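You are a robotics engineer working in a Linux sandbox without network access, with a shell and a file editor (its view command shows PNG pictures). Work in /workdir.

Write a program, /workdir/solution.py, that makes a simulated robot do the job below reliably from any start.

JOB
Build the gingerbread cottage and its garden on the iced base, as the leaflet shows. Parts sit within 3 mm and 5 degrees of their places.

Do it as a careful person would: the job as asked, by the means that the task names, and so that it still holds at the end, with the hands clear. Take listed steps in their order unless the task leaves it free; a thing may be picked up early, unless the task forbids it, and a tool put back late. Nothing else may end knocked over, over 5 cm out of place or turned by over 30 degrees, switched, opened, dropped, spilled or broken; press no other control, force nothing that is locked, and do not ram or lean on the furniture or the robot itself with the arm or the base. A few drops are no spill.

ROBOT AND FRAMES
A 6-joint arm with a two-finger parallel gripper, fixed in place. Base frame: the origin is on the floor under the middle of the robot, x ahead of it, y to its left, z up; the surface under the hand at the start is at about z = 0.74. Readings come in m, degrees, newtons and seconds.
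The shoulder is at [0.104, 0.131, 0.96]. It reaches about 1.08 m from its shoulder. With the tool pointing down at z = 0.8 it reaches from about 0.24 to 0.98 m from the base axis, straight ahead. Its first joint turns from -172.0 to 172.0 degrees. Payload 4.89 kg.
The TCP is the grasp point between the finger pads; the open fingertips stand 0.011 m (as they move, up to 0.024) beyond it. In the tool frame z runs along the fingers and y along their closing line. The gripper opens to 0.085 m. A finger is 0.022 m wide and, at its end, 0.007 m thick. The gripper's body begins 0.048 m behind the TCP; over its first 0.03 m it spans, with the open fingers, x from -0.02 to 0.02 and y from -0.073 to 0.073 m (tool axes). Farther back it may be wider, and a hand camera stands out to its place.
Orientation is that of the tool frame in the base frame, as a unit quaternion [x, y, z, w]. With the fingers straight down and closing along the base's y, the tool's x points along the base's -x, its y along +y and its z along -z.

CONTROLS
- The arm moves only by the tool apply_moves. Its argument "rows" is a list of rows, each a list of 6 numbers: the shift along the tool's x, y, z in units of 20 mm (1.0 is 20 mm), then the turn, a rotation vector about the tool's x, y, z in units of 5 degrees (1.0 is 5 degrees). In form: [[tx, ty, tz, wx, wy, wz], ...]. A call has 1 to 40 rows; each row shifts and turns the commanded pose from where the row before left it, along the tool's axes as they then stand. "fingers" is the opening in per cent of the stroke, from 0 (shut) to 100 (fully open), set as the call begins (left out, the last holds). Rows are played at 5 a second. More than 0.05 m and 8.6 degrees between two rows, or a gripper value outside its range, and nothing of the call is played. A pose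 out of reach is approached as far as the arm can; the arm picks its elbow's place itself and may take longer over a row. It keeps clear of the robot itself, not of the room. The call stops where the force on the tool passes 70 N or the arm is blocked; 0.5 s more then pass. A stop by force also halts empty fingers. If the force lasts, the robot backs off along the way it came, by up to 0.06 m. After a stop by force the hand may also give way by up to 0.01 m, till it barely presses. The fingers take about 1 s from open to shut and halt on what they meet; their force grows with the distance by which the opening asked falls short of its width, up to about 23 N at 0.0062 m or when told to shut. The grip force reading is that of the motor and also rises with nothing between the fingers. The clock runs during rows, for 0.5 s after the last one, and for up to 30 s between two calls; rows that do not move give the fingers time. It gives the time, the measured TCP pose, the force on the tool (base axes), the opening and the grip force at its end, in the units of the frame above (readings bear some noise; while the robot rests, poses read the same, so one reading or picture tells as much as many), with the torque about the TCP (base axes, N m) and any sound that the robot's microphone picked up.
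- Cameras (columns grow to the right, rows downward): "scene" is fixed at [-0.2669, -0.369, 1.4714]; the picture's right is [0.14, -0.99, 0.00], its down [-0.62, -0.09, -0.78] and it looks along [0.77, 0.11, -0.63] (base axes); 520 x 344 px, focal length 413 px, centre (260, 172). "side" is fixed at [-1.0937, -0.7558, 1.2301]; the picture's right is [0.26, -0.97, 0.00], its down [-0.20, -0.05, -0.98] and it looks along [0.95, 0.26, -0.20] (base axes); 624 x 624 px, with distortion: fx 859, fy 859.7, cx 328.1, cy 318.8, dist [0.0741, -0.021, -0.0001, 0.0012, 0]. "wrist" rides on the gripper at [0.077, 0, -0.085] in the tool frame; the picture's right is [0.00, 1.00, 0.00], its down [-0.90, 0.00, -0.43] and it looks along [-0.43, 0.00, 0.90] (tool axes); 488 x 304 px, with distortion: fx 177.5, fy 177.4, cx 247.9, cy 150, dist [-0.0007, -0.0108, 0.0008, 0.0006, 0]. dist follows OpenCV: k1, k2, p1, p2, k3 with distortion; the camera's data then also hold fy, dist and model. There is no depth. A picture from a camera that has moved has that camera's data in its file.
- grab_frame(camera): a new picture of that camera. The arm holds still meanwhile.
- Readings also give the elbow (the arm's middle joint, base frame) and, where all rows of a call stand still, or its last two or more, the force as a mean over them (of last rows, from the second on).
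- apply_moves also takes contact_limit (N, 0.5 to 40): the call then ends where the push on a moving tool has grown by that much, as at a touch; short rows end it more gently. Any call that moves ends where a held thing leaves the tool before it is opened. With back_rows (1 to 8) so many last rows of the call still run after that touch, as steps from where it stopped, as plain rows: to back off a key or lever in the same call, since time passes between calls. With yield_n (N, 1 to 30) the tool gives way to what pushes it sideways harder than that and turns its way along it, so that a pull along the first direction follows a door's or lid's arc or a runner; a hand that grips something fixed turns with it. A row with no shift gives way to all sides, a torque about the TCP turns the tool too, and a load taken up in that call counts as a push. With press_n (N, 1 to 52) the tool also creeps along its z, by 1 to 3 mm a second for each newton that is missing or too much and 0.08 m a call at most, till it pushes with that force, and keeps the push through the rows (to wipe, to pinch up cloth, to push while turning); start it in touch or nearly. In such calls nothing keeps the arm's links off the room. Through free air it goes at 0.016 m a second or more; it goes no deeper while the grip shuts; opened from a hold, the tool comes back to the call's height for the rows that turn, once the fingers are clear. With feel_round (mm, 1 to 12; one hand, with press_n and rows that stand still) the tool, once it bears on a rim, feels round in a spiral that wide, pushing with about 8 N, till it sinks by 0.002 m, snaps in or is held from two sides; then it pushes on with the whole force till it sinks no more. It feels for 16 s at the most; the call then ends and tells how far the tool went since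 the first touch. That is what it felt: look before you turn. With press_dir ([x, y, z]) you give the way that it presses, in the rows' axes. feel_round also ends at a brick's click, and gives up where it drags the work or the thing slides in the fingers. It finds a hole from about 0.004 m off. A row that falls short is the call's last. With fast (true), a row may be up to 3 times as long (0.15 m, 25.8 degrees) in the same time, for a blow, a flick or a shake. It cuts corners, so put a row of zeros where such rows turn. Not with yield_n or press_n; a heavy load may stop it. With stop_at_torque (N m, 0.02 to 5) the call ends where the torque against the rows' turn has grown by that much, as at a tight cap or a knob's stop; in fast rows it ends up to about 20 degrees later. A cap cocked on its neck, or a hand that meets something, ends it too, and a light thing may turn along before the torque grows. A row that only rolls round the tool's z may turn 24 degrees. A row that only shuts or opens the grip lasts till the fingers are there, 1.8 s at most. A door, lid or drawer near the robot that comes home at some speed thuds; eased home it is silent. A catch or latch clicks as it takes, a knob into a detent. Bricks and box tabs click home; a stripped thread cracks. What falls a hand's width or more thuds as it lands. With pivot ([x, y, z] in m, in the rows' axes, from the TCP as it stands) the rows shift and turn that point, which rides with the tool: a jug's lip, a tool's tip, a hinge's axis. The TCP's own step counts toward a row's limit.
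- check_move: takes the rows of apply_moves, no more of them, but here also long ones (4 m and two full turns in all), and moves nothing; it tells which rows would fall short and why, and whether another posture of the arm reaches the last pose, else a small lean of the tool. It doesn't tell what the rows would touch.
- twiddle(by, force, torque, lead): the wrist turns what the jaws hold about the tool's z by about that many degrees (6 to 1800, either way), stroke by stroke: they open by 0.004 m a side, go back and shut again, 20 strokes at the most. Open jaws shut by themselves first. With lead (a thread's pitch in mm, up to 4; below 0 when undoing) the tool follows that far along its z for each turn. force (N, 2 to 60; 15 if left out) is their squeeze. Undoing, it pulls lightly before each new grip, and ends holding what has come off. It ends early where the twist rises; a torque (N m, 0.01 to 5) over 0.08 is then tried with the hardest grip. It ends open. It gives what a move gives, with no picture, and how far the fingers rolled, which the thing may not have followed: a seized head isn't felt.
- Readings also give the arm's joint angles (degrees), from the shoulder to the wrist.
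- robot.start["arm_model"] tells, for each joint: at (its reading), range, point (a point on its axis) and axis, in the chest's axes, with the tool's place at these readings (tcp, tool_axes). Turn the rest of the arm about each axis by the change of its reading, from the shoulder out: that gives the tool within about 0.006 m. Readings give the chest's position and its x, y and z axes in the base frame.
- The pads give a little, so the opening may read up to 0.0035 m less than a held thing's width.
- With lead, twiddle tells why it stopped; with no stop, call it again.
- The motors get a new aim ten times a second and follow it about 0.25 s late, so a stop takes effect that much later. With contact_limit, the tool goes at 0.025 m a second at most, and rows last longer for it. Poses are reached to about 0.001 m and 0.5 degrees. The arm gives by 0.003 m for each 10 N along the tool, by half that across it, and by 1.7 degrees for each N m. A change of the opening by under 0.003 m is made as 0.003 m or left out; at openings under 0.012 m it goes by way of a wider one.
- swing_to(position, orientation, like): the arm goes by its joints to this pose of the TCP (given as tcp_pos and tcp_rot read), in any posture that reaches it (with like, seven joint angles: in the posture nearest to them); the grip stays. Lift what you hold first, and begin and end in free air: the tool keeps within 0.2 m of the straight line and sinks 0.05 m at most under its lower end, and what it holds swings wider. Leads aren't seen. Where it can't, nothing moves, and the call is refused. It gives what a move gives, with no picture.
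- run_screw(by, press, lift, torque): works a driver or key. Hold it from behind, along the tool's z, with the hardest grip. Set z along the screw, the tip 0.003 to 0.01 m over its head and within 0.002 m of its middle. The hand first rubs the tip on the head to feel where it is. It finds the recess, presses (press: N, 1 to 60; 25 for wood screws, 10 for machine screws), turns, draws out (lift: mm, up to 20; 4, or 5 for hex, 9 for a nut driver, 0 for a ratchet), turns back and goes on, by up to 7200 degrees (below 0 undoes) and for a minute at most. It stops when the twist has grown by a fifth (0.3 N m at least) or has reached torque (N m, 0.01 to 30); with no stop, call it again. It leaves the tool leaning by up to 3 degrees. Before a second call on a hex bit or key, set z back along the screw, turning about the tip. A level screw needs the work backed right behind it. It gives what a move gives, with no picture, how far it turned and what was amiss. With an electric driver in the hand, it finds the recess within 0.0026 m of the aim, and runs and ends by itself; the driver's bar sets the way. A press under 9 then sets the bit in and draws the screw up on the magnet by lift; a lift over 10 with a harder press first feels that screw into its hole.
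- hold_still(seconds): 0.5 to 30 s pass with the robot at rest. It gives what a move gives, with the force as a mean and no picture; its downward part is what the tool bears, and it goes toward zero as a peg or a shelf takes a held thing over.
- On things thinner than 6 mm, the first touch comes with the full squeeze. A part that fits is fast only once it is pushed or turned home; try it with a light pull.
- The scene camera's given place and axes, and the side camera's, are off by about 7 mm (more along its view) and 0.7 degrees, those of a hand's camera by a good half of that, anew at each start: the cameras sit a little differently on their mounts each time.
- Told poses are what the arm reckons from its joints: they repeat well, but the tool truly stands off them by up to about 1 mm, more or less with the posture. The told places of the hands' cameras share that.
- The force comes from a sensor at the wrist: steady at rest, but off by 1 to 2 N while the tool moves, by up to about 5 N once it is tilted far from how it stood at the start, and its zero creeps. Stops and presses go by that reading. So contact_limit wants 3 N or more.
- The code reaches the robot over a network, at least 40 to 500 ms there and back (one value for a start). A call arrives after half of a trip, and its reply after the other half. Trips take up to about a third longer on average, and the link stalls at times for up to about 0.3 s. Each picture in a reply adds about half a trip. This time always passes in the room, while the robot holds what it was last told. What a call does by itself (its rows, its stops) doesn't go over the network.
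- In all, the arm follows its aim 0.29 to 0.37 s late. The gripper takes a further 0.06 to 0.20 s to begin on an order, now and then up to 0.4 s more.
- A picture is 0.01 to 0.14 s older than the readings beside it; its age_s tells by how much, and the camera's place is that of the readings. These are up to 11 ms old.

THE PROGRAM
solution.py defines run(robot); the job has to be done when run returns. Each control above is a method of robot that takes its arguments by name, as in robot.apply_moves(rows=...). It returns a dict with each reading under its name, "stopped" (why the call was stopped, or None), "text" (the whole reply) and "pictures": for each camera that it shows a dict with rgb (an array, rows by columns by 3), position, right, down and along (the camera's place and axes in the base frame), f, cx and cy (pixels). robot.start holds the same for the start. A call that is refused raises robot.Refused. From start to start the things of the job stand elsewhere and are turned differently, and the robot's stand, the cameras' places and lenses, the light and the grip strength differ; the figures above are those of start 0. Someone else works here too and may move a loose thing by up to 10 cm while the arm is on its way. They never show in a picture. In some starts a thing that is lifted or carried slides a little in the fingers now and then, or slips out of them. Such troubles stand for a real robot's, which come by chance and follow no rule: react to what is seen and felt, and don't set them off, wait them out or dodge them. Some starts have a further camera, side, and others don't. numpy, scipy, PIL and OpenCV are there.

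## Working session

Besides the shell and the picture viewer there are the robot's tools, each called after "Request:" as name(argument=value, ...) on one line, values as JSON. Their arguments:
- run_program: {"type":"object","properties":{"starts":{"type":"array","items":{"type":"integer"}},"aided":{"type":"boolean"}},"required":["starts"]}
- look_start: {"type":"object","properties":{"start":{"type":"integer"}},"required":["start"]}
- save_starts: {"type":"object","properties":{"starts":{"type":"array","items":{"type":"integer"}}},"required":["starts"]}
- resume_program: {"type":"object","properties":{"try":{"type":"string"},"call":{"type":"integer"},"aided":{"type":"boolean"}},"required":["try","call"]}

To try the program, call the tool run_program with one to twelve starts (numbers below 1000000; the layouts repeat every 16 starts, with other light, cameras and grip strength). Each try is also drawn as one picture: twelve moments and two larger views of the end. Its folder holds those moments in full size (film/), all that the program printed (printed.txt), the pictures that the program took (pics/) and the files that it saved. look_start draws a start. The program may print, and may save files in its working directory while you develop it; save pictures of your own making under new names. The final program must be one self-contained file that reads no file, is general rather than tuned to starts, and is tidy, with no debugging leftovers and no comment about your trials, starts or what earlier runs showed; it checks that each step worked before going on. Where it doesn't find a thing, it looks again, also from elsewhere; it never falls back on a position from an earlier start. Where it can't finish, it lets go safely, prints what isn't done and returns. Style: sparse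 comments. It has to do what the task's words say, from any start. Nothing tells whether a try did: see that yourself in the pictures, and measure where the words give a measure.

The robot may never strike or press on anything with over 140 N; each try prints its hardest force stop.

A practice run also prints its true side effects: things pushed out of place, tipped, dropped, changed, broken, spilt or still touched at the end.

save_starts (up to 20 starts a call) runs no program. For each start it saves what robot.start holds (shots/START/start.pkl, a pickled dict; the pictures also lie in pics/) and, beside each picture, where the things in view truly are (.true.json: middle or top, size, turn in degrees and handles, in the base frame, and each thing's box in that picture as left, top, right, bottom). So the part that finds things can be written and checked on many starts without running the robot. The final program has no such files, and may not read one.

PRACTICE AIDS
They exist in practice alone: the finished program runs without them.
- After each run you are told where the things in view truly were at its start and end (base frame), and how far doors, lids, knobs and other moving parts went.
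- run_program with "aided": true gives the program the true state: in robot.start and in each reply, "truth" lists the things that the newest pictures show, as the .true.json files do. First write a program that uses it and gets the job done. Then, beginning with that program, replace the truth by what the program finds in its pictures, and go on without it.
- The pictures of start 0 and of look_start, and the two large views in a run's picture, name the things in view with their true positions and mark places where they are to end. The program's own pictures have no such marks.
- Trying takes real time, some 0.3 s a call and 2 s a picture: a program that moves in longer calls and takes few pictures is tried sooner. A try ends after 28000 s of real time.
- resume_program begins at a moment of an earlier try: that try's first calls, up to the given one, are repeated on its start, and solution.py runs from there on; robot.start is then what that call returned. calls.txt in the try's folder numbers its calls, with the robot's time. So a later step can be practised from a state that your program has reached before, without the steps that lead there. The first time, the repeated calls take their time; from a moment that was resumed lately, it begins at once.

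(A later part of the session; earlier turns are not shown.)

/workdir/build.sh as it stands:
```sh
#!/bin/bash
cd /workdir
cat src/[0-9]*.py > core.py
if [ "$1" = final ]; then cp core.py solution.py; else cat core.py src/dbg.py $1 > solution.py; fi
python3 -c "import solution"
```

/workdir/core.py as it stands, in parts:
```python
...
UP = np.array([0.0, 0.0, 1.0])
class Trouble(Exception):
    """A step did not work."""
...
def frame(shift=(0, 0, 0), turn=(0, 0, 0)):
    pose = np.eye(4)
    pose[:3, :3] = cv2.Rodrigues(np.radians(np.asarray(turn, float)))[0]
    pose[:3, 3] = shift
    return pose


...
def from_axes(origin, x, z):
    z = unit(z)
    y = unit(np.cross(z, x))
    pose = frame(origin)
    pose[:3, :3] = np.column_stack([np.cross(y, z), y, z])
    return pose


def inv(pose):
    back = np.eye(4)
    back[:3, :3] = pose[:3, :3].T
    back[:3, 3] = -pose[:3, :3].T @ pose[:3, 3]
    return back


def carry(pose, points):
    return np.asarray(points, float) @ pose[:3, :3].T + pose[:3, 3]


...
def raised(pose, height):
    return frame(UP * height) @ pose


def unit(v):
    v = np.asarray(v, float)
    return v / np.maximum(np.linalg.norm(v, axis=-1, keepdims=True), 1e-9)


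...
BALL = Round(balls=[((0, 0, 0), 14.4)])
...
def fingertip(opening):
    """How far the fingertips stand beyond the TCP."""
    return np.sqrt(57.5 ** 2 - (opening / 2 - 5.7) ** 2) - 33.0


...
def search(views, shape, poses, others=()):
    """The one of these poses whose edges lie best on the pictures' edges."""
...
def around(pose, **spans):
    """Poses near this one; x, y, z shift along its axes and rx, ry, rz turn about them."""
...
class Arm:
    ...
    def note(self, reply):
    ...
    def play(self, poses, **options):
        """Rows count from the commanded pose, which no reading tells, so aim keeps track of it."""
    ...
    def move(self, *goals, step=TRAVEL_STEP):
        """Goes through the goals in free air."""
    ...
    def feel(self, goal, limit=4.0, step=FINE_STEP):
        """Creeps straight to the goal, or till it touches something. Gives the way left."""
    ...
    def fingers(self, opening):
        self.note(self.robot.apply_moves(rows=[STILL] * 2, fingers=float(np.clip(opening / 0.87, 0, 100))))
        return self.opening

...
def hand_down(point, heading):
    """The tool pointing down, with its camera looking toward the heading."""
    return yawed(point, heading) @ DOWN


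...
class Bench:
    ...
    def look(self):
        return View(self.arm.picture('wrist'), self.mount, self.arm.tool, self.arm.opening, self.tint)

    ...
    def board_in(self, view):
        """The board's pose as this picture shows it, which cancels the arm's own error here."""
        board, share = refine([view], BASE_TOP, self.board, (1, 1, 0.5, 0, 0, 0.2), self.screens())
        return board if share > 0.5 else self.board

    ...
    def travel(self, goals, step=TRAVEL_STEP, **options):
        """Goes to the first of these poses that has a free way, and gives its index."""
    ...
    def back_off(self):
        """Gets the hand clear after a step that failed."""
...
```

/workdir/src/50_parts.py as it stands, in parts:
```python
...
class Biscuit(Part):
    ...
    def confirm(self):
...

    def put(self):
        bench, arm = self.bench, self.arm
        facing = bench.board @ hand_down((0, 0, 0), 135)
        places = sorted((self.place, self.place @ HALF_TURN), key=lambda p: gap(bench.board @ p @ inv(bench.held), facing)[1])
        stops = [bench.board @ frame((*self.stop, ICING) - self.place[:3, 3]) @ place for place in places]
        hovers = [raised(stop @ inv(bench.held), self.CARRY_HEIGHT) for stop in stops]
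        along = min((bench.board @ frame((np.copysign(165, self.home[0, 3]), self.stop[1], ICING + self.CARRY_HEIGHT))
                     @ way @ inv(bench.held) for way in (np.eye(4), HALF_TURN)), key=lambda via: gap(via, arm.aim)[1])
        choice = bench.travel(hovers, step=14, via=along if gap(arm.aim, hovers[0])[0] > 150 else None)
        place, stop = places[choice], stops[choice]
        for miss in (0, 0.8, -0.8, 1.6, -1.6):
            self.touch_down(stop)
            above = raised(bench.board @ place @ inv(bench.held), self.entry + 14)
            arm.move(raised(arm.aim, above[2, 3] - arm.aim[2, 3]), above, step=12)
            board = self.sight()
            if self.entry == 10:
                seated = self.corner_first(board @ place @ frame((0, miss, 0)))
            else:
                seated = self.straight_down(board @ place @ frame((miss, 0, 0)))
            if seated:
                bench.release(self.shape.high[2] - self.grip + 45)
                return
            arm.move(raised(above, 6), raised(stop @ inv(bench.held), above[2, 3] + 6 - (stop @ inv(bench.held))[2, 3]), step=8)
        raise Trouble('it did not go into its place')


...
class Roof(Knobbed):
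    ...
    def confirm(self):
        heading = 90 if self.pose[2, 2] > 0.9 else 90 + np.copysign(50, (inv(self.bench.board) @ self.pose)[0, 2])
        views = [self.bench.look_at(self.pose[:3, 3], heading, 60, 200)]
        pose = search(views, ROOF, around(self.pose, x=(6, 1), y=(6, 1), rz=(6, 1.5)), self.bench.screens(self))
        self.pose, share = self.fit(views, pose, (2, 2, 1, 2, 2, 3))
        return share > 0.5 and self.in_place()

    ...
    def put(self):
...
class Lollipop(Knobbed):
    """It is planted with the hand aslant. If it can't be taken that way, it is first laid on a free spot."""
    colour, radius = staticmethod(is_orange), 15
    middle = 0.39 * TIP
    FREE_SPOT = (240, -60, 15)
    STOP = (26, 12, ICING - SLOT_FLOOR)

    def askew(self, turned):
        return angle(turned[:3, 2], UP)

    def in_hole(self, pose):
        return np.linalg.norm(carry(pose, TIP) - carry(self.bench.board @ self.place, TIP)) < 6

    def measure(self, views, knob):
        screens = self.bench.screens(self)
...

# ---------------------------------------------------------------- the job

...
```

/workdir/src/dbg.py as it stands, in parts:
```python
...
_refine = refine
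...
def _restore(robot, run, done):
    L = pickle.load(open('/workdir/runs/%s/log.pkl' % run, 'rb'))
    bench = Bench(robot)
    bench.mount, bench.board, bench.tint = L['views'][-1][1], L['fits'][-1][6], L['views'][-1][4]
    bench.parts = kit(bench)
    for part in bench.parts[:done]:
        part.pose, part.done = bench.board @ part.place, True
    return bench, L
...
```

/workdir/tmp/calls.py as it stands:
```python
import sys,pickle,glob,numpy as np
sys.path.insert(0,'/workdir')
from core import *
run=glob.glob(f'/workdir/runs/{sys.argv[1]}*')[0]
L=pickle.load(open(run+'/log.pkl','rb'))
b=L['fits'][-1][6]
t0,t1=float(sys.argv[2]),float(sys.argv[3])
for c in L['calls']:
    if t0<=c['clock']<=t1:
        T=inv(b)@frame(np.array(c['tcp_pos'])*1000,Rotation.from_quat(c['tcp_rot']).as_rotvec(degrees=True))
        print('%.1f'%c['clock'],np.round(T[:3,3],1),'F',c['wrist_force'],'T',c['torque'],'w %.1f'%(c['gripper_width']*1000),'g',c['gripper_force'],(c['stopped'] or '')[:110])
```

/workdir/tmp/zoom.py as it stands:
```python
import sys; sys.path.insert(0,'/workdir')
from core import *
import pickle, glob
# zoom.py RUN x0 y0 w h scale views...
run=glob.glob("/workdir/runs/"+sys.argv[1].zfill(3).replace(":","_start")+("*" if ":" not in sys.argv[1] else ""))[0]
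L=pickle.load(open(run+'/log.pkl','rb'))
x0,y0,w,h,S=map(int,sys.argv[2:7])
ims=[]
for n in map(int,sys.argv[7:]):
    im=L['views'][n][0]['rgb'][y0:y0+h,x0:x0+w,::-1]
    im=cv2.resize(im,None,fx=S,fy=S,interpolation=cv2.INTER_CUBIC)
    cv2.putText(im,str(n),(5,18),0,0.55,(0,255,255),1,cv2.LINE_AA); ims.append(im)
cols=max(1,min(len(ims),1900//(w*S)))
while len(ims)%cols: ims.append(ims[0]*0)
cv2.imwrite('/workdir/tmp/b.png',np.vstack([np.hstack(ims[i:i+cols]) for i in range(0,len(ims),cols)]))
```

```bash
cd /workdir && grep -E "TRIAL|STAGE|Trace|Trouble" runs/026_start7/printed.txt
```

```text
TRIAL u 1 1 d 0.9 w 27.9 sq 1.3 reckoned [0.3 1.3 0.6] seen [0.2 1. ] soon [-1.6  0.7] after [-1.6  0.7] OK
TRIAL u -1 1 d 0.9 w 27.9 sq 1.8 reckoned [-0.9  0.8  0.6] seen [-3.  3.] soon [ 10.8 -11.3] after [ 10.8 -11.3] 
TRIAL u 1 0 d 0.9 w 28.2 sq 1.3 reckoned [ 1.3 -0.   0.3] seen [ 1.2 -0.8] soon [ 9.2 -9.9] after [ 9.2 -9.9] 
TRIAL u -1 -1 d 0.9 w 28.2 sq 2.3 reckoned [-0.9 -0.7  0.7] seen [-0.2 -0.2] soon [ 9.6 -3.2] after [ 9.6 -3.2] 
TRIAL u 1 -1 d 0.9 w 28.2 sq 2.2 reckoned [ 1.3 -0.9  0.3] seen [ 1.4 -1.4] soon [  9.7 -10.2] after [  9.7 -10.2] 
TRIAL u 0 1 d 0.9 w 27.9 sq 1.4 reckoned [-0.1  1.   0.4] seen [-0.3  0.6] soon [-0.   0.5] after [0.3 0.9] OK
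TRIAL u -1 0 d 0.9 w 27.3 sq 3.3 reckoned [-1.1  0.2  1.2] seen [-0.6  1. ] soon [-1.8 -1.3] after [-1.8 -1.3] OK
TRIAL u 0 -1 d 0.9 w 28.2 sq 1.3 reckoned [ 0.2 -0.9  0.5] seen [ 1. -1.] soon [ 9.6 -2.6] after [ 9.5 -2.5] 
TRIAL u 1 1 d 1.4 w 28.2 sq 1.9 reckoned [2.  1.1 0.4] seen [1.3 0.9] soon [-9.3 -2.4] after [-9.3 -2.4] 
TRIAL u -1 1 d 1.4 w 28.2 sq 2.0 reckoned [-2.2  1.7  0.2] seen [-2.4  2.1] soon [-2.6  2. ] after [-2.6  2. ] OK
TRIAL u 1 0 d 1.4 w 27.9 sq 1.8 reckoned [1.2 0.4 0. ] seen [-3.2  2. ] soon [-9.6  3. ] after [-9.5  3. ] 
TRIAL u -1 -1 d 1.4 w 27.6 sq 2.7 reckoned [-1.7 -1.5  0.2] seen [-0.4 -1.2] soon [-1.2 -9.7] after [-1.2 -9.7] 
TRIAL u 1 -1 d 1.4 w 28.2 sq 1.4 reckoned [ 1.1 -2.   1. ] seen [ 1.1 -1.3] soon [  9.7 -10.2] after [  9.7 -10.2] 
TRIAL u 0 1 d 1.4 w 28.2 sq 2.3 reckoned [0.3 1.2 0.3] seen [0.2 0.1] soon [ 4.7 -9.9] after [ 4.7 -9.9] 
TRIAL u -1 0 d 1.4 w 27.6 sq 2.1 reckoned [-1.7  0.1  0.5] seen [-1.6  0.1] soon [-0.8 -0.1] after [-0.8 -0.1] OK
TRIAL u 0 -1 d 1.4 w 28.2 sq 1.4 reckoned [ 0.3 -1.6  0.4] seen [ 0.2 -1. ] soon [ 9.2 -4.6] after [ 9.2 -4.5] 
TRIAL u 1 1 d 0.4 w 28.2 sq 1.9 reckoned [-0.   0.5  0.3] seen [-0.1 -0.1] soon [ 9.5 -9.9] after [  9.6 -10. ] 
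TRIAL u -1 1 d 0.4 w 28.2 sq 2.8 reckoned [-0.7  1.  -0.3] seen [-0.7  0.1] soon [-0.9  0.4] after [-0.9  0.7] OK
TRIAL u 1 0 d 0.4 w 27.9 sq 1.6 reckoned [ 0.6 -0.3  0.3] seen [-3.4 -0.2] soon [-9.4 -1.8] after [-9.3 -1.9] 
TRIAL u -1 -1 d 0.4 w 28.2 sq 2.0 reckoned [-0.8 -0.3  0.3] seen [-0.2 -0.2] soon [-9.4 -3.2] after [-9.4 -3.2] 
TRIAL u 1 -1 d 0.4 w 27.9 sq 1.7 reckoned [ 0.6 -1.   0.8] seen [ 0.4 -0.3] soon [9.2 4.6] after [9.2 4.6] 
TRIAL u 0 1 d 0.4 w 28.2 sq 1.6 reckoned [-0.1  0.4  0.2] seen [-1.   0.5] soon [0.6 1.1] after [0.  0.7] OK
TRIAL u -1 0 d 0.4 w 27.6 sq 3.5 reckoned [-0.4  0.6  0.3] seen [-0.1  0.8] soon [-9.4  0.8] after [-9.4  0.8] 
TRIAL u 0 -1 d 0.4 w 27.6 sq 2.0 reckoned [-0.3 -0.8  0.5] seen [-0.1 -0.3] soon [-0.8 -0.3] after [-1.2 -0.5] OK
```

```bash
cd /workdir && cat > tmp/exp10.py <<'EOF'

def _run(robot):
    bench, L = _restore(robot, '020_start7', 9); arm = bench.arm
    lolly = bench.parts[-1]
    b = bench.board
    lolly.pose = b @ frame((81.6, 51.3, 74.3))
    C = np.array([82.0, 52.0, 74.3])
    def ball(guess, reach):
        v = bench.look()
        p = search([v], BALL, around(b @ frame(guess), x=(reach, 0.5), y=(reach, 0.5)))
        p, s = _refine([v], BALL, p, (1, 1, 0, 0, 0, 0))
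        return (inv(b) @ p)[:3, 3] - C
    def hand(at, way):
        return b @ hand_down(C + at - 23 * way + (fingertip(16) - 8) * UP, np.degrees(np.arctan2(way[1], way[0])))
    arm.fingers(16)
    now = np.array([-0.4, -0.7, 0])
    for k in range(22):
        standing = np.linalg.norm(now) < 5
        corner = np.sign(now) * (1, 1, 0)
        if standing or abs(now[:2]).min() < 7:
            if standing: corner = np.array([(1, 1, 0), (1, -1, 0), (-1, 1, 0), (-1, -1, 0)][k % 4], float)
            way = unit(9.5 * corner - now); end = 9.3 * corner
        else:
            way = -unit(corner); end = 2.2 * way
        lolly.pose = b @ from_axes(C + now, (1, 0, 0), now + 66 * UP)
        start = hand(now - 5 * way, way)
        bench.travel([raised(start, 30)])
        arm.move(start, step=8)
        if np.linalg.norm(end) > 5:
            arm.move(hand(end, way), step=2)
            arm.move(hand(end - 8 * way, way), step=4)
            now = ball(C, 12)
            print('CORNER', corner, np.round(now, 1))
        else:
            arm.move(hand(-4 * way, way), step=2)
            mid = ball(C, 8)
            arm.move(frame(b[:3, :3] @ (end - mid)) @ arm.aim, step=0.8)
            pushed = ball(C, 12)
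            arm.move(frame(b[:3, :3] @ (-5 * way)) @ arm.aim, step=0.8)
            soon = ball(C, 12)
            arm.move(frame(b[:3, :3] @ (-15 * way)) @ arm.aim, step=4)
            arm.note(robot.hold_still(seconds=4))
            now = ball(C, 12)
            print('TRIAL from', corner[:2], 'mid', np.round(mid[:2], 1), 'pushed', np.round(pushed[:2], 1), 'soon', np.round(soon[:2], 1), 'after', np.round(now[:2], 1), 'OK' if np.linalg.norm(now) < 4 else '')
        arm.move(raised(arm.aim, 35))
EOF
./build.sh tmp/exp10.py
```

```text
(no output)
```

Request:
resume_program(try="023_start7", call=246)

```text
start 7: the program ran to its end; ended at 673 s after 97 calls; force stops 0; side effects: none; picture: runs/027_start7/film.png
truly, at the start (base frame, m): gingerbread wall middle [0.633, 0.003, 0.783], turned -135.0 degrees; gingerbread wall middle [0.682, -0.046, 0.783], turned -135.0 degrees; door gable middle [0.732, -0.096, 0.809], turned -135.0 degrees; window gable middle [0.781, -0.145, 0.809], turned -135.0 degrees; gingerbread roof middle [0.258, -0.385, 0.763], turned -45.0 degrees; gingerbread roof middle [0.329, -0.456, 0.763], turned -45.0 degrees; striped candy stick middle [0.212, -0.502, 0.77], turned -135.0 degrees; notched tree biscuit middle [0.406, -0.513, 0.791], turned -135.0 degrees; pointed tree biscuit middle [0.336, -0.583, 0.802], turned -135.0 degrees; orange lollipop middle [0.739, -0.249, 0.756], turned -112.0 degrees; iced cottage base middle [0.491, -0.279, 0.759], turned -135.0 degrees; grey biscuit board middle [0.491, -0.279, 0.755], turned -135.0 degrees; cottage leaflet middle [0.865, -0.396, 0.873], turned -147.0 degrees
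truly, at the end (base frame, m): gingerbread wall middle [0.546, -0.233, 0.791], turned 135.0 degrees; gingerbread wall middle [0.487, -0.292, 0.791], turned 135.0 degrees; door gable middle [0.489, -0.234, 0.827], turned -135.0 degrees; window gable middle [0.545, -0.29, 0.827], turned -135.0 degrees; gingerbread roof middle [0.543, -0.235, 0.867], turned 45.0 degrees; gingerbread roof middle [0.491, -0.289, 0.867], turned -135.0 degrees; striped candy stick middle [0.517, -0.262, 0.892], turned -135.0 degrees; notched tree biscuit middle [0.412, -0.31, 0.799], turned -135.0 degrees; pointed tree biscuit middle [0.412, -0.31, 0.81], turned 135.0 degrees; orange lollipop middle [0.462, -0.374, 0.795], turned 89.0 degrees; iced cottage base middle [0.492, -0.28, 0.759], turned -135.0 degrees; grey biscuit board middle [0.491, -0.279, 0.755], turned -135.0 degrees; cottage leaflet middle [0.865, -0.396, 0.873], turned -147.0 degrees
  !! t=484.2 ['taken']
CORNER [1. 1. 0.] [ 9.5  9.1 -0. ]
TRIAL from [1. 1.] mid [1.8 1.8] pushed [-2.2 -1.8] soon [-1.7 -1.7] after [-1.3 -1.8] OK
CORNER [-1.  1.  0.] [-8.7 10.4 -0. ]
TRIAL from [-1.  1.] mid [-3.5  3.7] pushed [ 1.5 -1.2] soon [ 0.9 -0.9] after [ 1.7 -1.3] OK
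CORNER [1. 1. 0.] [ 7.5 10.8 -0. ]
TRIAL from [1. 1.] mid [0.1 1.1] pushed [-0.7 -1.2] soon [-1.5 -1.5] after [-1.2 -2.4] OK
CORNER [-1.  1.  0.] [-9.2 10.5 -0. ]
TRIAL from [-1.  1.] mid [-2.4  2.7] pushed [ 2. -1.] soon [  8.  -10.3] after [ 3.4 -1.9] OK
  landed off 2.80 mm 0.43 deg
CORNER [1. 1. 0.] [ 8.7 11.7 -0. ]
TRIAL from [1. 1.] mid [1.7 1.9] pushed [-1.7 -1.6] soon [-4.5 -4. ] after [-0.5  0.5] OK
  landed off 11.78 mm 1.22 deg
  landed off 10.15 mm 1.14 deg
  landed off 8.99 mm 1.31 deg
CORNER [-1.  1.  0.] [ 7.  -5.5 -0. ]
  !! t=673.0 ['stopped in row 3: the held thing left the tool; the commanded pose is now the measured one']
Traceback (most recent call last):
  File "solution.py", line 1521, in run
    _run(robot)
    ~~~~^^^^^^^
  File "solution.py", line 1588, in _run
    arm.move(raised(arm.aim, 35))
    ~~~~~~~~^^^^^^^^^^^^^^^^^^^^^
  File "solution.py", line 1498, in g
    r = f(self, *a, **k)
  File "solution.py", line 698, in move
    raise Trouble('the arm was stopped: ' + self.stopped)
<run_path>.Trouble: the arm was stopped: stopped in row 3: the held thing left the tool; the commanded pose is now the measured one















































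END t=673 cpu 2 views 26 not done: ['lollipop']
```

```bash
cd /workdir && grep -E "TRIAL|CORNER|Trace|Trouble" runs/027_start7/printed.txt
```

```text
CORNER [1. 1. 0.] [ 9.5  9.1 -0. ]
TRIAL from [1. 1.] mid [1.8 1.8] pushed [-2.2 -1.8] soon [-1.7 -1.7] after [-1.3 -1.8] OK
CORNER [-1.  1.  0.] [-8.7 10.4 -0. ]
TRIAL from [-1.  1.] mid [-3.5  3.7] pushed [ 1.5 -1.2] soon [ 0.9 -0.9] after [ 1.7 -1.3] OK
CORNER [1. 1. 0.] [ 7.5 10.8 -0. ]
TRIAL from [1. 1.] mid [0.1 1.1] pushed [-0.7 -1.2] soon [-1.5 -1.5] after [-1.2 -2.4] OK
CORNER [-1.  1.  0.] [-9.2 10.5 -0. ]
TRIAL from [-1.  1.] mid [-2.4  2.7] pushed [ 2. -1.] soon [  8.  -10.3] after [ 3.4 -1.9] OK
CORNER [1. 1. 0.] [ 8.7 11.7 -0. ]
TRIAL from [1. 1.] mid [1.7 1.9] pushed [-1.7 -1.6] soon [-4.5 -4. ] after [-0.5  0.5] OK
CORNER [-1.  1.  0.] [ 7.  -5.5 -0. ]
Traceback (most recent call last):
<run_path>.Trouble: the arm was stopped: stopped in row 3: the held thing left the tool; the commanded pose is now the measured one
```

```bash
cd /workdir && python3 tmp/calls.py 027 560 700; python3 tmp/zoom.py 27 164 70 160 160 2 $(seq 1 25)
```

```text
Traceback (most recent call last):
  File "/workdir/tmp/calls.py", line 6, in <module>
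    b=L['fits'][-1][6]
      ~~~~~~~~~^^^^
IndexError: list index out of range
```

View /workdir/tmp/b.png

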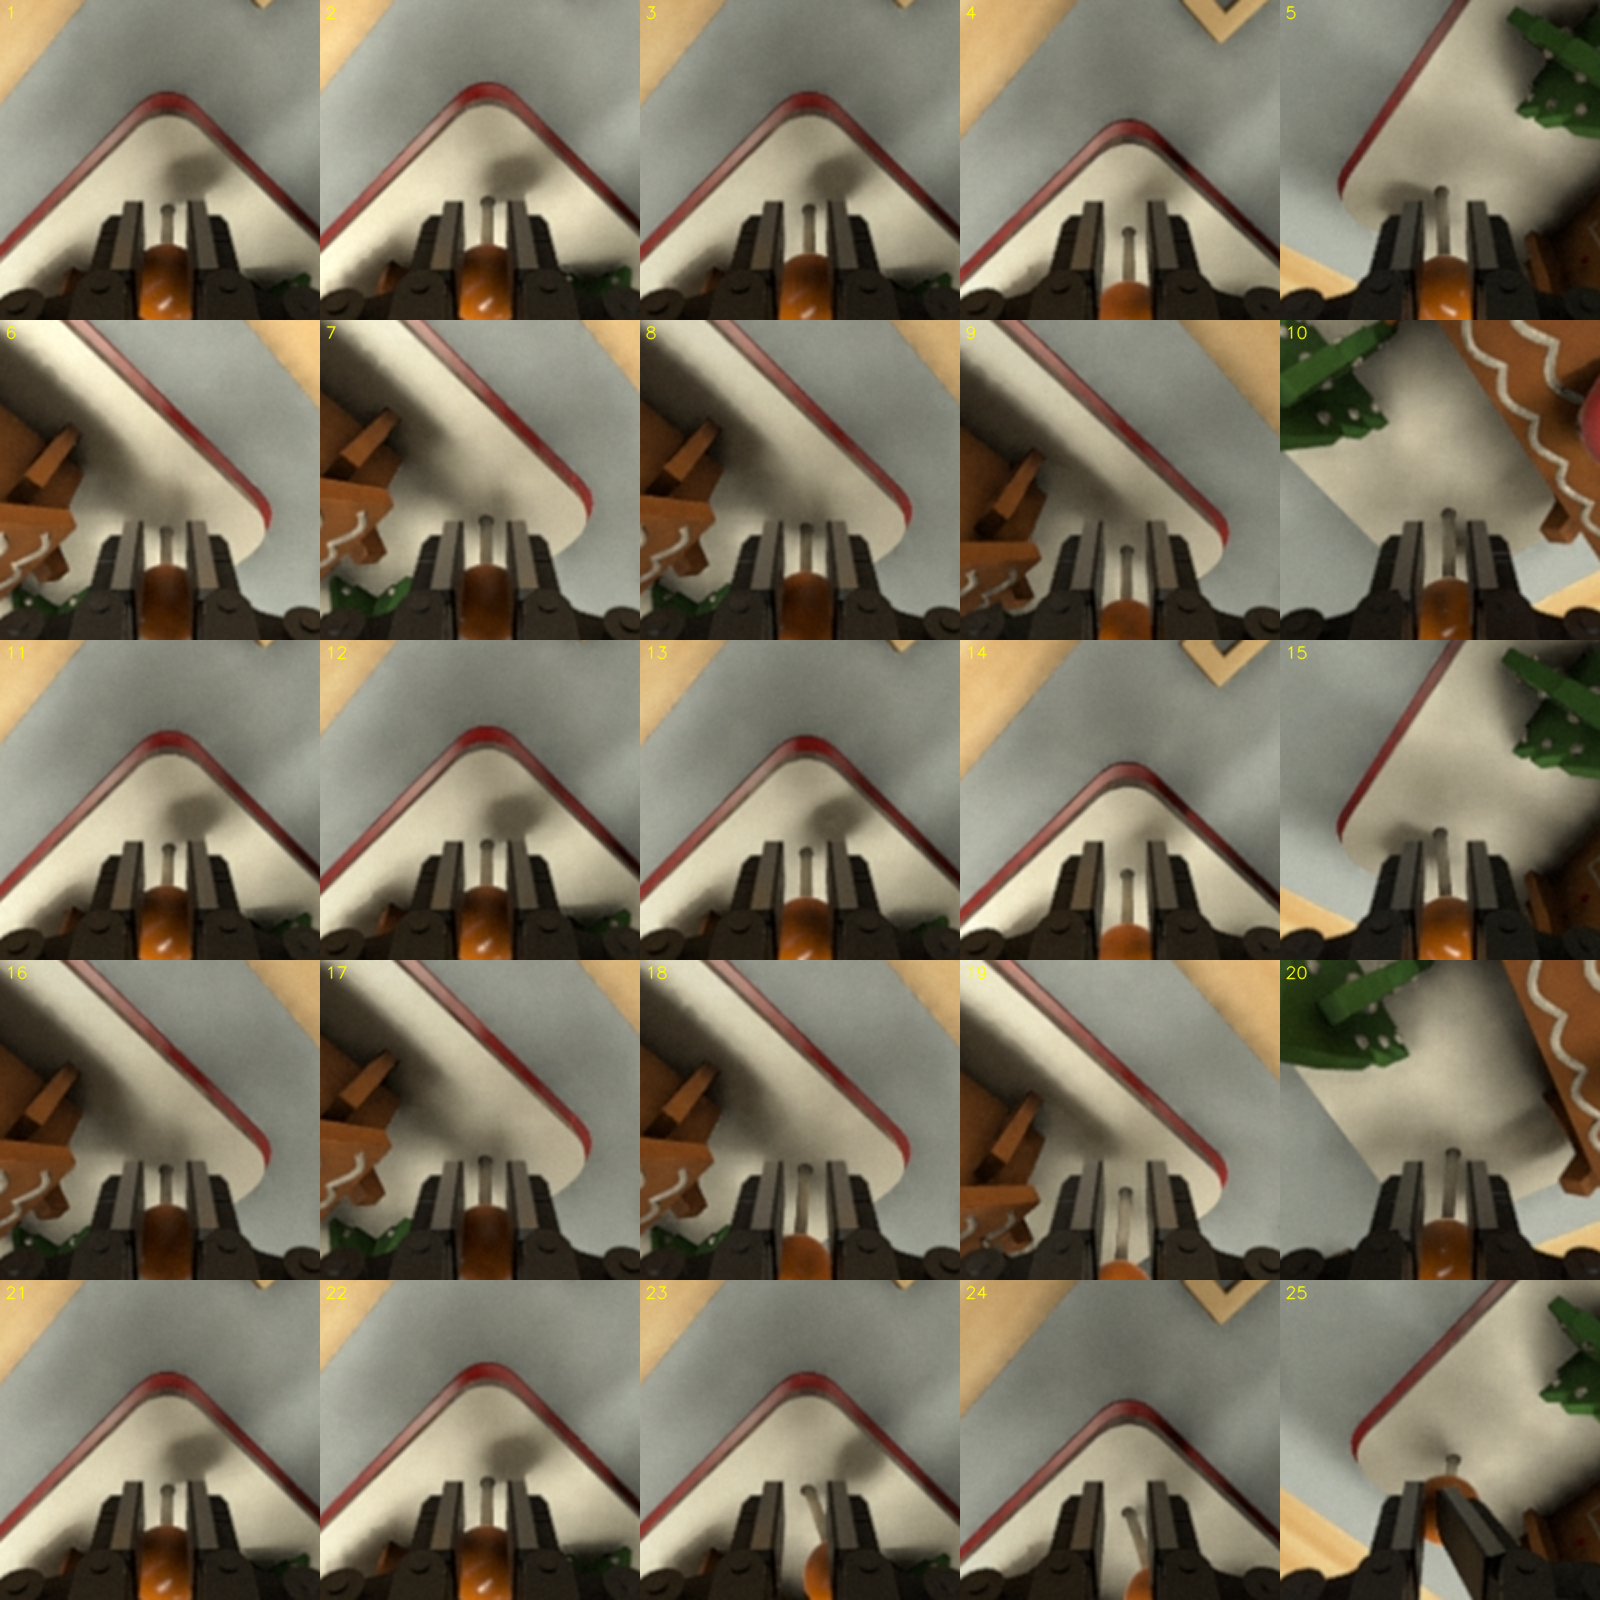

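```bash
cd /workdir && sed -i "s/^b=L\['fits'\]\[-1\]\[6\]/b=(L['fits'] or pickle.load(open('\/workdir\/runs\/020_start7\/log.pkl','rb'))['fits'])[-1][6]/" tmp/calls.py && python3 tmp/calls.py 027 650 700; python3 - <<'EOF'
import pickle
L=pickle.load(open('/workdir/runs/027_start7/log.pkl','rb'))
for c in L['calls'][-5:]: print(c['text'].split('\n')[-3:], c.get('sound'))
EOF
cat tmp/exp5.py | head -40; ls runs/027_start7/film; grep -v '^$' runs/021_start7/printed.txt | tail -30
```

```text
650.6 [98.3 68.  90.1] F [-0.7, 0.0, 0.2] T [0.0, -0.1, 0.01] w 15.3 g 0.1 
653.1 [101.8  71.5  90.2] F [-0.7, 0.5, 0.3] T [-0.06, -0.08, 0.0] w 15.3 g 0.0 
655.0 [111.9  81.8  90.3] F [-0.4, 0.3, -0.2] T [-0.05, -0.03, 0.01] w 15.3 g 0.1 
659.5 [111.8  81.7  90.3] F [-0.3, 0.5, 0.4] T [-0.08, -0.01, 0.01] w 15.3 g 0.1 
661.0 [112.1  82.2 125.9] F [-0.6, 0.2, -0.4] T [-0.04, -0.08, 0.0] w 15.3 g 0.1 
664.6 [101.5  32.5 120.3] F [-0.3, 0.1, 0.6] T [-0.01, -0.05, 0.01] w 15.3 g 0.0 
667.1 [103.5  33.5 102.3] F [-6.5, -0.1, 28.8] T [-0.08, -0.21, 0.04] w 20.1 g 8.7 
670.1 [ 89.   47.1 100.7] F [-2.5, -0.6, 32.3] T [-0.13, -0.32, -0.01] w 19.2 g 8.5 
671.6 [95.6 42.6 99.1] F [-2.8, -4.2, 35.9] T [-0.26, -0.49, 0.0] w 19.5 g 8.5 
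673.0 [ 93.6  38.3 118.7] F [-0.7, 0.0, -0.2] T [0.01, -0.09, -0.02] w 13.2 g 0.1 stopped in row 3: the held thing left the tool; the commanded pose is now the measured one
["joints allow a turn about the tool's z of: [230.0, -110.0]", 'chest position: [-0.0, 0.0, 0.9601]', 'chest axes: [[1.0, 0.0, 0.0], [0.0, 1.0, 0.0], [0.0, 0.0, 1.0]]'] None
["joints allow a turn about the tool's z of: [230.0, -110.0]", 'chest position: [-0.0005, 0.0003, 0.9601]', 'chest axes: [[1.0, 0.0, 0.0006], [0.0, 1.0, -0.0003], [-0.0006, 0.0003, 1.0]]'] None
["joints allow a turn about the tool's z of: [230.0, -110.0]", 'chest position: [-0.0005, 0.0003, 0.9601]', 'chest axes: [[1.0, 0.0, 0.0005], [0.0, 1.0, -0.0004], [-0.0005, 0.0004, 1.0]]'] None
["joints allow a turn about the tool's z of: [230.0, -110.0]", 'chest position: [-0.0005, 0.0003, 0.9601]', 'chest axes: [[1.0, 0.0, 0.0006], [0.0, 1.0, -0.0004], [-0.0006, 0.0004, 1.0]]'] None
['chest position: [-0.0, 0.0, 0.9601]', 'chest axes: [[1.0, 0.0, 0.0], [0.0, 1.0, 0.0], [0.0, 0.0, 1.0]]', 'stopped in row 3: the held thing left the tool; the commanded pose is now the measured one'] None

def _run(robot):
    job = Job(robot); arm = job.arm
    def tell(tag):
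        r = robot.grab_frame(camera='wrist')
        ts = [t for t in r['truth'] if 'wall' in t['name']] if isinstance(r['truth'], list) else [t for t in r['truth']['things'] if 'wall' in t['name']]
        t = min(ts, key=lambda t: np.linalg.norm(np.array(t['centre']) * 1000 - arm.tool[:3, 3]))
        print(tag, 't=%.1f' % arm.reply['clock'], t['centre'], t['tilt'], 'tcp', np.round(arm.tool[:3, 3], 1), 'w %.1f g %.1f' % (arm.opening, arm.squeeze), arm.force, arm.stopped)
    print(arm.reply['clock'])
    arm.play([raised(arm.aim, -22)])
    arm.fingers(4)
    tell('grip')
    g = arm.aim
    for k in range(6):
        arm.play([raised(g, h) for h in (5, 10, 15, 20, 26, 26)]); tell('up')
        arm.note(robot.hold_still(seconds=3)); tell('wait')
        if arm.opening < 5.5: break
        arm.feel(g, 3); tell('down')
        arm.fingers(14); arm.move(g); arm.fingers(4)
00_484s.png
01_511s.png
02_511s.png
03_541s.png
04_570s.png
05_570s.png
06_601s.png
07_601s.png
08_633s.png
09_667s.png
10_667s.png
11_673s.png
458.3 28.5
  TRUE lolli [84.4 50.9 49.6] tilt 3 yaw 104.0
1 [98.2 49.3 81.3] [-0.52 -0.78  0.81] 8.7 None
2 [98.5 49.3 81.3] [-0.6  -0.58  2.79] 7.9 None
3 [98.6 49.2 81.2] [-0.82 -0.92  5.69] 8.3 None
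4 [99.2 50.  80.9] [-0.74 -1.21  7.26] 8.3 None
6 [99.  50.2 78.6] [-1.1  -1.27  7.53] 8.5 None
8 [98.5 49.9 77.1] [-0.78 -1.27  7.2 ] 7.9 None
8 [98.4 49.7 77.1] [-1.13 -1.32  8.69] 20.4 None
10 [98.6 49.8 76.9] [-1.37 -0.96 14.02] 20.6 None
12 [99.8 50.2 75.6] [-1.02 -1.82 17.55] 20.4 None
14 [99.4 50.5 74.5] [-1.23 -1.95 17.17] 20.3 None
  TRUE lolli [85.8 50.9 48.6] tilt 5 yaw 107.0
up 0 [99.4 49.8 75.1] [-0.85 -1.02 -0.44] 19.9
up 1 [99.  50.7 76.1] [-0.82 -0.79 -1.11] 19.9
up 2 [99.  50.7 77.2] [-0.69 -0.79 -1.26] 19.5
up 3 [99.1 50.9 78.2] [-0.48 -0.71 -1.52] 19.8
up 4 [99.2 50.7 79.1] [-0.69 -0.52 -1.57] 20.0
  TRUE lolli [85.1 51.6 53.6] tilt 4 yaw 107.0
  feel left 3.10 [-2.8 -0.3 -1.5] stop [-0.8 -0.8 -0.1] w 27.6 g 19.5
  TRUE lolli [88.6 52.3 48.6] tilt 9 yaw 107.0
END t=484 cpu 1 views 0 not done: ['lollipop']
```

View /workdir/runs/027_start7/film.png

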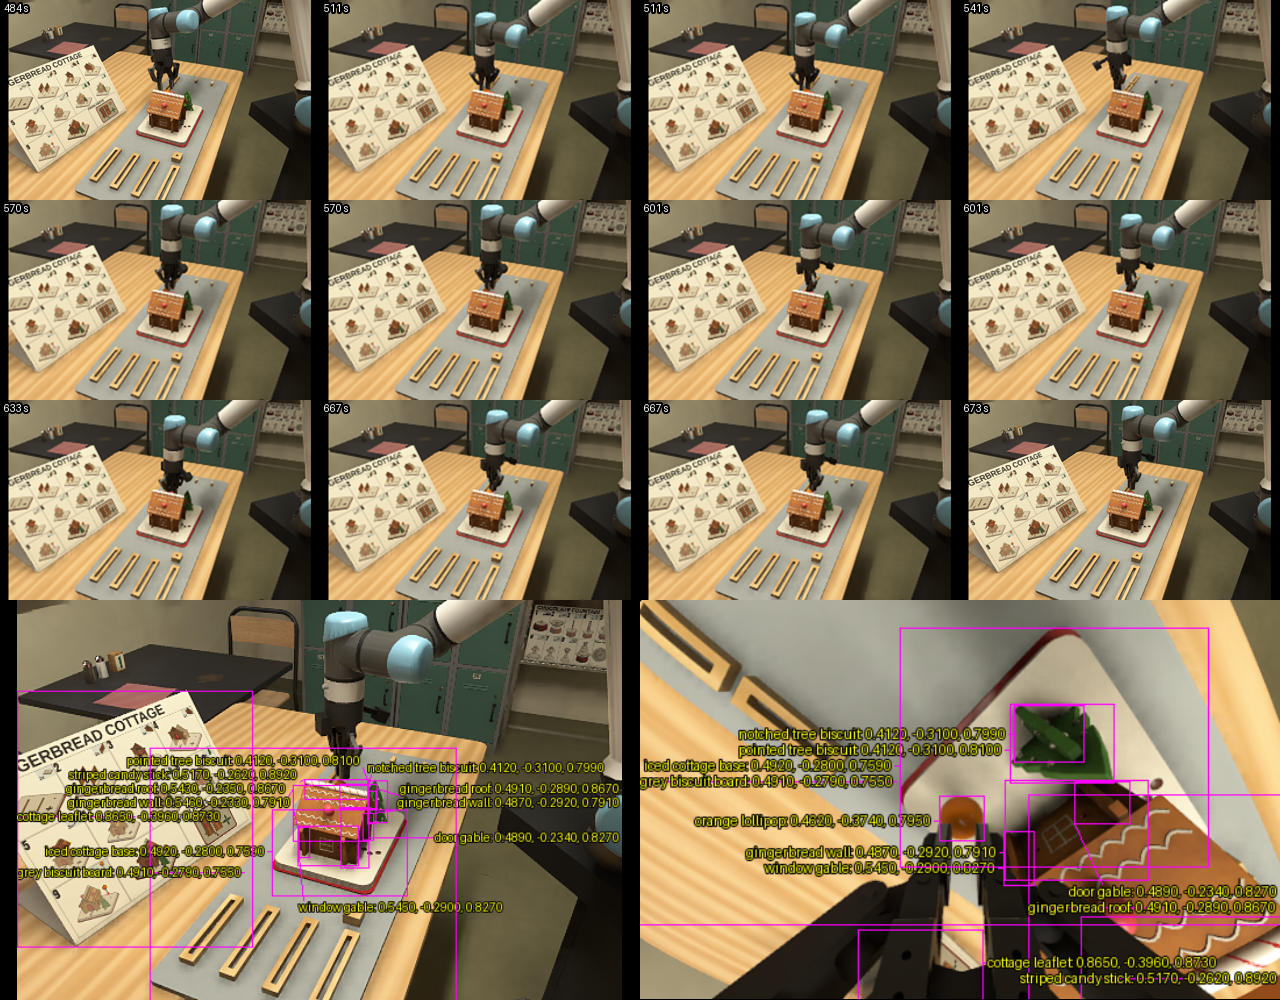

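```bash
cd /workdir && python3 - <<'EOF'
p='src/50_parts.py'; s=open(p).read()
a=s.index('    def put(self):\n        bench, arm = self.bench, self.arm\n        if not self.in_hole'); b=s.index('# ---------------------------------------------------------------- the job')
s=s[:a]+'''    def straighten(self):
        """The square hole has play. Eased over from one corner into the far one, the stick stays there upright."""
        bench, arm = self.bench, self.arm
        lean = (inv(bench.board @ self.place) @ self.pose)[:3, 3] * (1, 1, 0)
        corner = np.sign(lean)
        goal = -self.OVER * corner if abs(lean[:2]).min() > 7.5 else 9.5 * corner
        way = unit(goal - lean)

        def behind(board, ball, back):
            point = ball - (23 + back) * way + (fingertip(16) - 8) * UP
            return board @ self.place @ hand_down(point, np.degrees(np.arctan2(way[1], way[0])))

        arm.fingers(16)
        bench.travel([raised(behind(bench.board, lean, 6), 30)])
        board = bench.board_in(bench.look())
        if arm.feel(behind(board, lean, 6), 3):
            raise Trouble('the fingers met something')
        arm.move(behind(board, goal, 0), step=1.2)
        self.pushed = carry(inv(board @ self.place) @ arm.tool, (-23, 0, 0))[:2] * 0 + carry(inv(board @ self.place), arm.tool[:3, 3])[:2] + 23 * way[:2]
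        arm.move(behind(board, goal, 8), step=1.2)
        arm.move(raised(arm.aim, 35))

'''+s[a:]
s=s.replace("    FREE_SPOT = (240, -60, 15)\n","    FREE_SPOT = (240, -60, 15)\n    OVER = 1.5\n")
open(p,'w').write(s)
EOF
cat > tmp/exp10.py <<'EOF'

def _run(robot):
    bench, L = _restore(robot, '020_start7', 9); arm = bench.arm
    lolly = bench.parts[-1]
    b = bench.board
    lolly.pose = b @ frame((81.6, 51.3, 74.3))
    overs = itertools.cycle((1.0, 1.5, 2.0, 0.5, 1.25, 1.75))
    n = 0
    for k in range(44):
        lean = (inv(b @ lolly.place) @ lolly.pose)[:2, 3]
        real = abs(lean).min() > 7.5
        if real: lolly.OVER = next(overs)
        try:
            lolly.straighten()
        except Trouble as t:
            print('TROUBLE', t, lean); bench.back_off()
            lolly.pose = b @ lolly.place @ frame((*-lean * 0.1, 0)); continue
        ok = lolly.confirm()
        now = (inv(b @ lolly.place) @ lolly.pose)[:2, 3]
        print('TRIAL' if real else 'CORNER', np.round(lean, 1), 'over', lolly.OVER, 'pushed', np.round(lolly.pushed, 1), 'now', np.round(now, 1), ok, 'OK' if np.linalg.norm(now) < 4.5 else '')
        if not ok: break
        if np.linalg.norm(now) < 4.5 and k % 4 < 2:
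            lolly.pose = lolly.pose @ frame((0, 0, 0))
EOF
./build.sh tmp/exp10.py
```

```text
(no output)
```

Request:
resume_program(try="023_start7", call=246)

```text
start 7: the program ran to its end; ended at 1636 s after 491 calls; force stops 0; side effects: none; picture: runs/028_start7/film.png
truly, at the start (base frame, m): gingerbread wall middle [0.633, 0.003, 0.783], turned -135.0 degrees; gingerbread wall middle [0.682, -0.046, 0.783], turned -135.0 degrees; door gable middle [0.732, -0.096, 0.809], turned -135.0 degrees; window gable middle [0.781, -0.145, 0.809], turned -135.0 degrees; gingerbread roof middle [0.258, -0.385, 0.763], turned -45.0 degrees; gingerbread roof middle [0.329, -0.456, 0.763], turned -45.0 degrees; striped candy stick middle [0.212, -0.502, 0.77], turned -135.0 degrees; notched tree biscuit middle [0.406, -0.513, 0.791], turned -135.0 degrees; pointed tree biscuit middle [0.336, -0.583, 0.802], turned -135.0 degrees; orange lollipop middle [0.739, -0.249, 0.756], turned -112.0 degrees; iced cottage base middle [0.491, -0.279, 0.759], turned -135.0 degrees; grey biscuit board middle [0.491, -0.279, 0.755], turned -135.0 degrees; cottage leaflet middle [0.865, -0.396, 0.873], turned -147.0 degrees
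truly, at the end (base frame, m): gingerbread wall middle [0.546, -0.233, 0.791], turned 135.0 degrees; gingerbread wall middle [0.487, -0.292, 0.791], turned 135.0 degrees; door gable middle [0.488, -0.234, 0.827], turned -135.0 degrees; window gable middle [0.545, -0.29, 0.827], turned -135.0 degrees; gingerbread roof middle [0.543, -0.235, 0.867], turned 45.0 degrees; gingerbread roof middle [0.491, -0.289, 0.867], turned -135.0 degrees; striped candy stick middle [0.517, -0.262, 0.892], turned -135.0 degrees; notched tree biscuit middle [0.412, -0.31, 0.799], turned -135.0 degrees; pointed tree biscuit middle [0.412, -0.309, 0.81], turned 135.0 degrees; orange lollipop middle [0.473, -0.368, 0.798], turned 121.0 degrees; iced cottage base middle [0.491, -0.279, 0.759], turned -135.0 degrees; grey biscuit board middle [0.491, -0.279, 0.755], turned -135.0 degrees; cottage leaflet middle [0.865, -0.396, 0.873], turned -147.0 degrees
.1 1.4] now [1.8 2.8] True OK
  fit#76 BASE_TOP v[114] 0.93 by [0.2, -0.1, 0.1] [0.0, 0.0, 0.0] at [0.2, -0.1, 0.1] [0.0, 0.0, 0.0]
  feel left 0.00 [-0.3  0.3 -0.4]  [-0.5 -0.3 -0.6] w 15.3 g 0.1
== confirm lollipop t=1508 cpu 17 call 431
  fit#77 LOLLIPOP v[115, 116] 0.93 by [-0.1, -0.7, 0.4] [-0.5, 0.3, 0.0] at [93.3, 62.8, 72.5] [-10.5, 10.3, 0.0]
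CORNER [1.8 2.8] over 2.0 pushed [9.5 9.7] now [11.3 10.8] True 
  fit#78 BASE_TOP v[117] 0.91 by [0.2, -0.1, -0.1] [0.0, 0.0, -0.0] at [0.2, -0.1, -0.1] [0.0, 0.0, -0.0]
  feel left 0.00 [ 0.2 -0.3 -0.1]  [-0.5 -0.3 -0.3] w 15.3 g 0.1
== confirm lollipop t=1530 cpu 18 call 442
  fit#79 LOLLIPOP v[118, 119] 0.95 by [0.5, 0.6, 0.4] [-1.5, 0.2, -0.0] at [81.3, 51.4, 74.4] [-0.5, -0.8, -0.0]
TRIAL [11.3 10.8] over 0.5 pushed [-0.9 -0.8] now [-0.7 -0.6] True OK
  fit#80 BASE_TOP v[120] 0.91 by [0.5, -0.1, -0.0] [0.0, 0.0, -0.0] at [0.5, -0.1, -0.0] [0.0, 0.0, -0.0]
  feel left 0.00 [ 0.1  0.5 -0.3]  [-0.3 -0.5 -0.1] w 15.3 g 0.0
== confirm lollipop t=1551 cpu 18 call 453
  fit#81 LOLLIPOP v[121, 122] 0.93 by [0.7, -0.0, 0.7] [1.0, 0.1, 0.0] at [71.2, 40.5, 72.8] [11.0, -9.9, 0.1]
CORNER [-0.7 -0.6] over 0.5 pushed [-9.2 -9.7] now [-10.8 -11.5] True 
  fit#82 BASE_TOP v[123] 0.66 by [0.0, -0.1, -0.0] [0.0, 0.0, 0.0] at [0.0, -0.1, -0.0] [0.0, 0.0, 0.0]
  feel left 0.00 [ 0.1 -0.1 -0.3]  [-0.3 -1.4 -0.6] w 15.3 g 0.0
== confirm lollipop t=1578 cpu 19 call 464
  fit#83 LOLLIPOP v[124, 125] 0.93 by [-0.1, 0.3, 0.7] [-1.2, -1.2, 0.0] at [83.1, 62.7, 73.8] [-10.2, -0.2, 0.1]
TRIAL [-10.8 -11.5] over 1.25 pushed [1.3 1.7] now [ 1.1 10.7] True 
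  fit#84 BASE_TOP v[126] 0.93 by [0.2, -0.1, -0.1] [0.0, 0.0, -0.0] at [0.2, -0.1, -0.1] [0.0, 0.0, -0.0]
  feel left 0.00 [ 0.5  0.2 -0.7]  [-0.9 -1.  -0.3] w 15.3 g 0.0
== confirm lollipop t=1605 cpu 19 call 475
  fit#85 LOLLIPOP v[127, 128] 0.92 by [-0.4, 0.7, 0.6] [-1.0, 0.2, -0.0] at [90.8, 63.1, 73.0] [-10.0, 8.2, 0.1]
CORNER [ 1.1 10.7] over 1.25 pushed [ 8.5 10.1] now [ 8.8 11.1] True 
  fit#86 BASE_TOP v[129] 0.95 by [0.6, -0.1, -0.1] [0.0, 0.0, -0.0] at [0.6, -0.1, -0.1] [0.0, 0.0, -0.0]
  feel left 0.00 [-0.2 -0.3 -0.5]  [-0.9 -1.3 -0.6] w 15.3 g 0.0
== confirm lollipop t=1629 cpu 19 call 486
  fit#87 LOLLIPOP v[130, 131] 0.94 by [-0.1, 0.2, 0.7] [-0.4, -0.1, -0.0] at [71.5, 46.4, 73.6] [4.6, -9.1, -0.0]
TRIAL [ 8.8 11.1] over 1.75 pushed [-2.4 -2.4] now [-10.5  -5.6] True 














































END t=1636 cpu 20 views 132 not done: ['lollipop']
```

```bash
cd /workdir && grep -E "TRIAL|CORNER|Trace|TROUBLE" runs/028_start7/printed.txt
```

```text
CORNER [-0.4 -0.7] over 1.5 pushed [-9.4 -9.6] now [ -9.4 -10. ] True 
TRIAL [ -9.4 -10. ] over 1.0 pushed [1.2 1.4] now [-0.7  9.1] True 
CORNER [-0.7  9.1] over 1.0 pushed [-8.5  9.8] now [-9.3  9.1] True 
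TRIAL [-9.3  9.1] over 1.5 pushed [ 1.3 -1.3] now [ 0.6 -0.8] True OK
CORNER [ 0.6 -0.8] over 1.5 pushed [10.5 -9.6] now [ 9.7 -9.4] True 
TRIAL [ 9.7 -9.4] over 2.0 pushed [-2.1  2.2] now [-9.3  8. ] True 
TRIAL [-9.3  8. ] over 0.5 pushed [ 0.9 -0.2] now [-0.  -2.6] True OK
CORNER [-0.  -2.6] over 0.5 pushed [-9.9 -9.1] now [-10.  -11.4] True 
TRIAL [-10.  -11.4] over 1.25 pushed [ 0.4 -0.1] now [0.4 0.2] True OK
CORNER [0.4 0.2] over 1.25 pushed [8.7 9. ] now [ 8.8 11. ] True 
TRIAL [ 8.8 11. ] over 1.75 pushed [-2.1 -2. ] now [-10.3  -2.8] True 
CORNER [-10.3  -2.8] over 1.75 pushed [-8.9 -9.6] now [-10.4  -9.9] True 
TRIAL [-10.4  -9.9] over 1.0 pushed [0.3 0.7] now [0.6 0. ] True OK
CORNER [0.6 0. ] over 1.0 pushed [8.6 9. ] now [11.2 10.5] True 
TRIAL [11.2 10.5] over 1.5 pushed [-1.7 -2.3] now [-2.5 -2.3] True OK
CORNER [-2.5 -2.3] over 1.5 pushed [-9.2 -9.4] now [-10.4 -10.9] True 
TRIAL [-10.4 -10.9] over 2.0 pushed [1.1 2.3] now [ 0.8 10.9] True 
CORNER [ 0.8 10.9] over 2.0 pushed [ 8.6 10. ] now [ 8.6 10.8] True 
TRIAL [ 8.6 10.8] over 0.5 pushed [-0.7  0.5] now [-1.5  0.9] True OK
CORNER [-1.5  0.9] over 0.5 pushed [-8.8  8.9] now [-10.8  11. ] True 
TRIAL [-10.8  11. ] over 1.25 pushed [ 1.7 -1.9] now [-10.4 -11.5] True 
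TRIAL [-10.4 -11.5] over 1.75 pushed [2.1 1.6] now [ 5.7 11.1] True 
CORNER [ 5.7 11.1] over 1.75 pushed [10.   9.6] now [10.9 10.9] True 
TRIAL [10.9 10.9] over 1.0 pushed [-0.3  0.5] now [11. -6.] True 
CORNER [11. -6.] over 1.0 pushed [ 9.1 -8.5] now [ 11.1 -11.3] True 
TRIAL [ 11.1 -11.3] over 1.5 pushed [-0.9  1.6] now [-11.1   5.8] True 
CORNER [-11.1   5.8] over 1.5 pushed [-9.4  9.2] now [-11.   10.6] True 
TRIAL [-11.   10.6] over 2.0 pushed [ 1.7 -1.5] now [-10.7  10.8] True 
TRIAL [-10.7  10.8] over 0.5 pushed [ 0.8 -0.5] now [ 2.1 -1.4] True OK
CORNER [ 2.1 -1.4] over 0.5 pushed [ 9.6 -8.3] now [11.2 -7.6] True 
TRIAL [11.2 -7.6] over 1.25 pushed [-1.5  1.7] now [-11.2   8.4] True 
TRIAL [-11.2   8.4] over 1.75 pushed [ 1.8 -2.1] now [ 0.3 -0.9] True OK
CORNER [ 0.3 -0.9] over 1.75 pushed [10.  -9.5] now [11.2 -9.8] True 
TRIAL [11.2 -9.8] over 1.0 pushed [-1.6  1.2] now [-10.9   6.3] True 
CORNER [-10.9   6.3] over 1.0 pushed [-9.2  9.2] now [-10.6  10.8] True 
TRIAL [-10.6  10.8] over 1.5 pushed [ 2.1 -1.3] now [-10.7  -5.3] True 
CORNER [-10.7  -5.3] over 1.5 pushed [-9.4 -9.4] now [-11.   -9.9] True 
TRIAL [-11.   -9.9] over 2.0 pushed [2.1 1.4] now [1.8 2.8] True OK
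CORNER [1.8 2.8] over 2.0 pushed [9.5 9.7] now [11.3 10.8] True 
TRIAL [11.3 10.8] over 0.5 pushed [-0.9 -0.8] now [-0.7 -0.6] True OK
CORNER [-0.7 -0.6] over 0.5 pushed [-9.2 -9.7] now [-10.8 -11.5] True 
TRIAL [-10.8 -11.5] over 1.25 pushed [1.3 1.7] now [ 1.1 10.7] True 
CORNER [ 1.1 10.7] over 1.25 pushed [ 8.5 10.1] now [ 8.8 11.1] True 
TRIAL [ 8.8 11.1] over 1.75 pushed [-2.4 -2.4] now [-10.5  -5.6] True 
```

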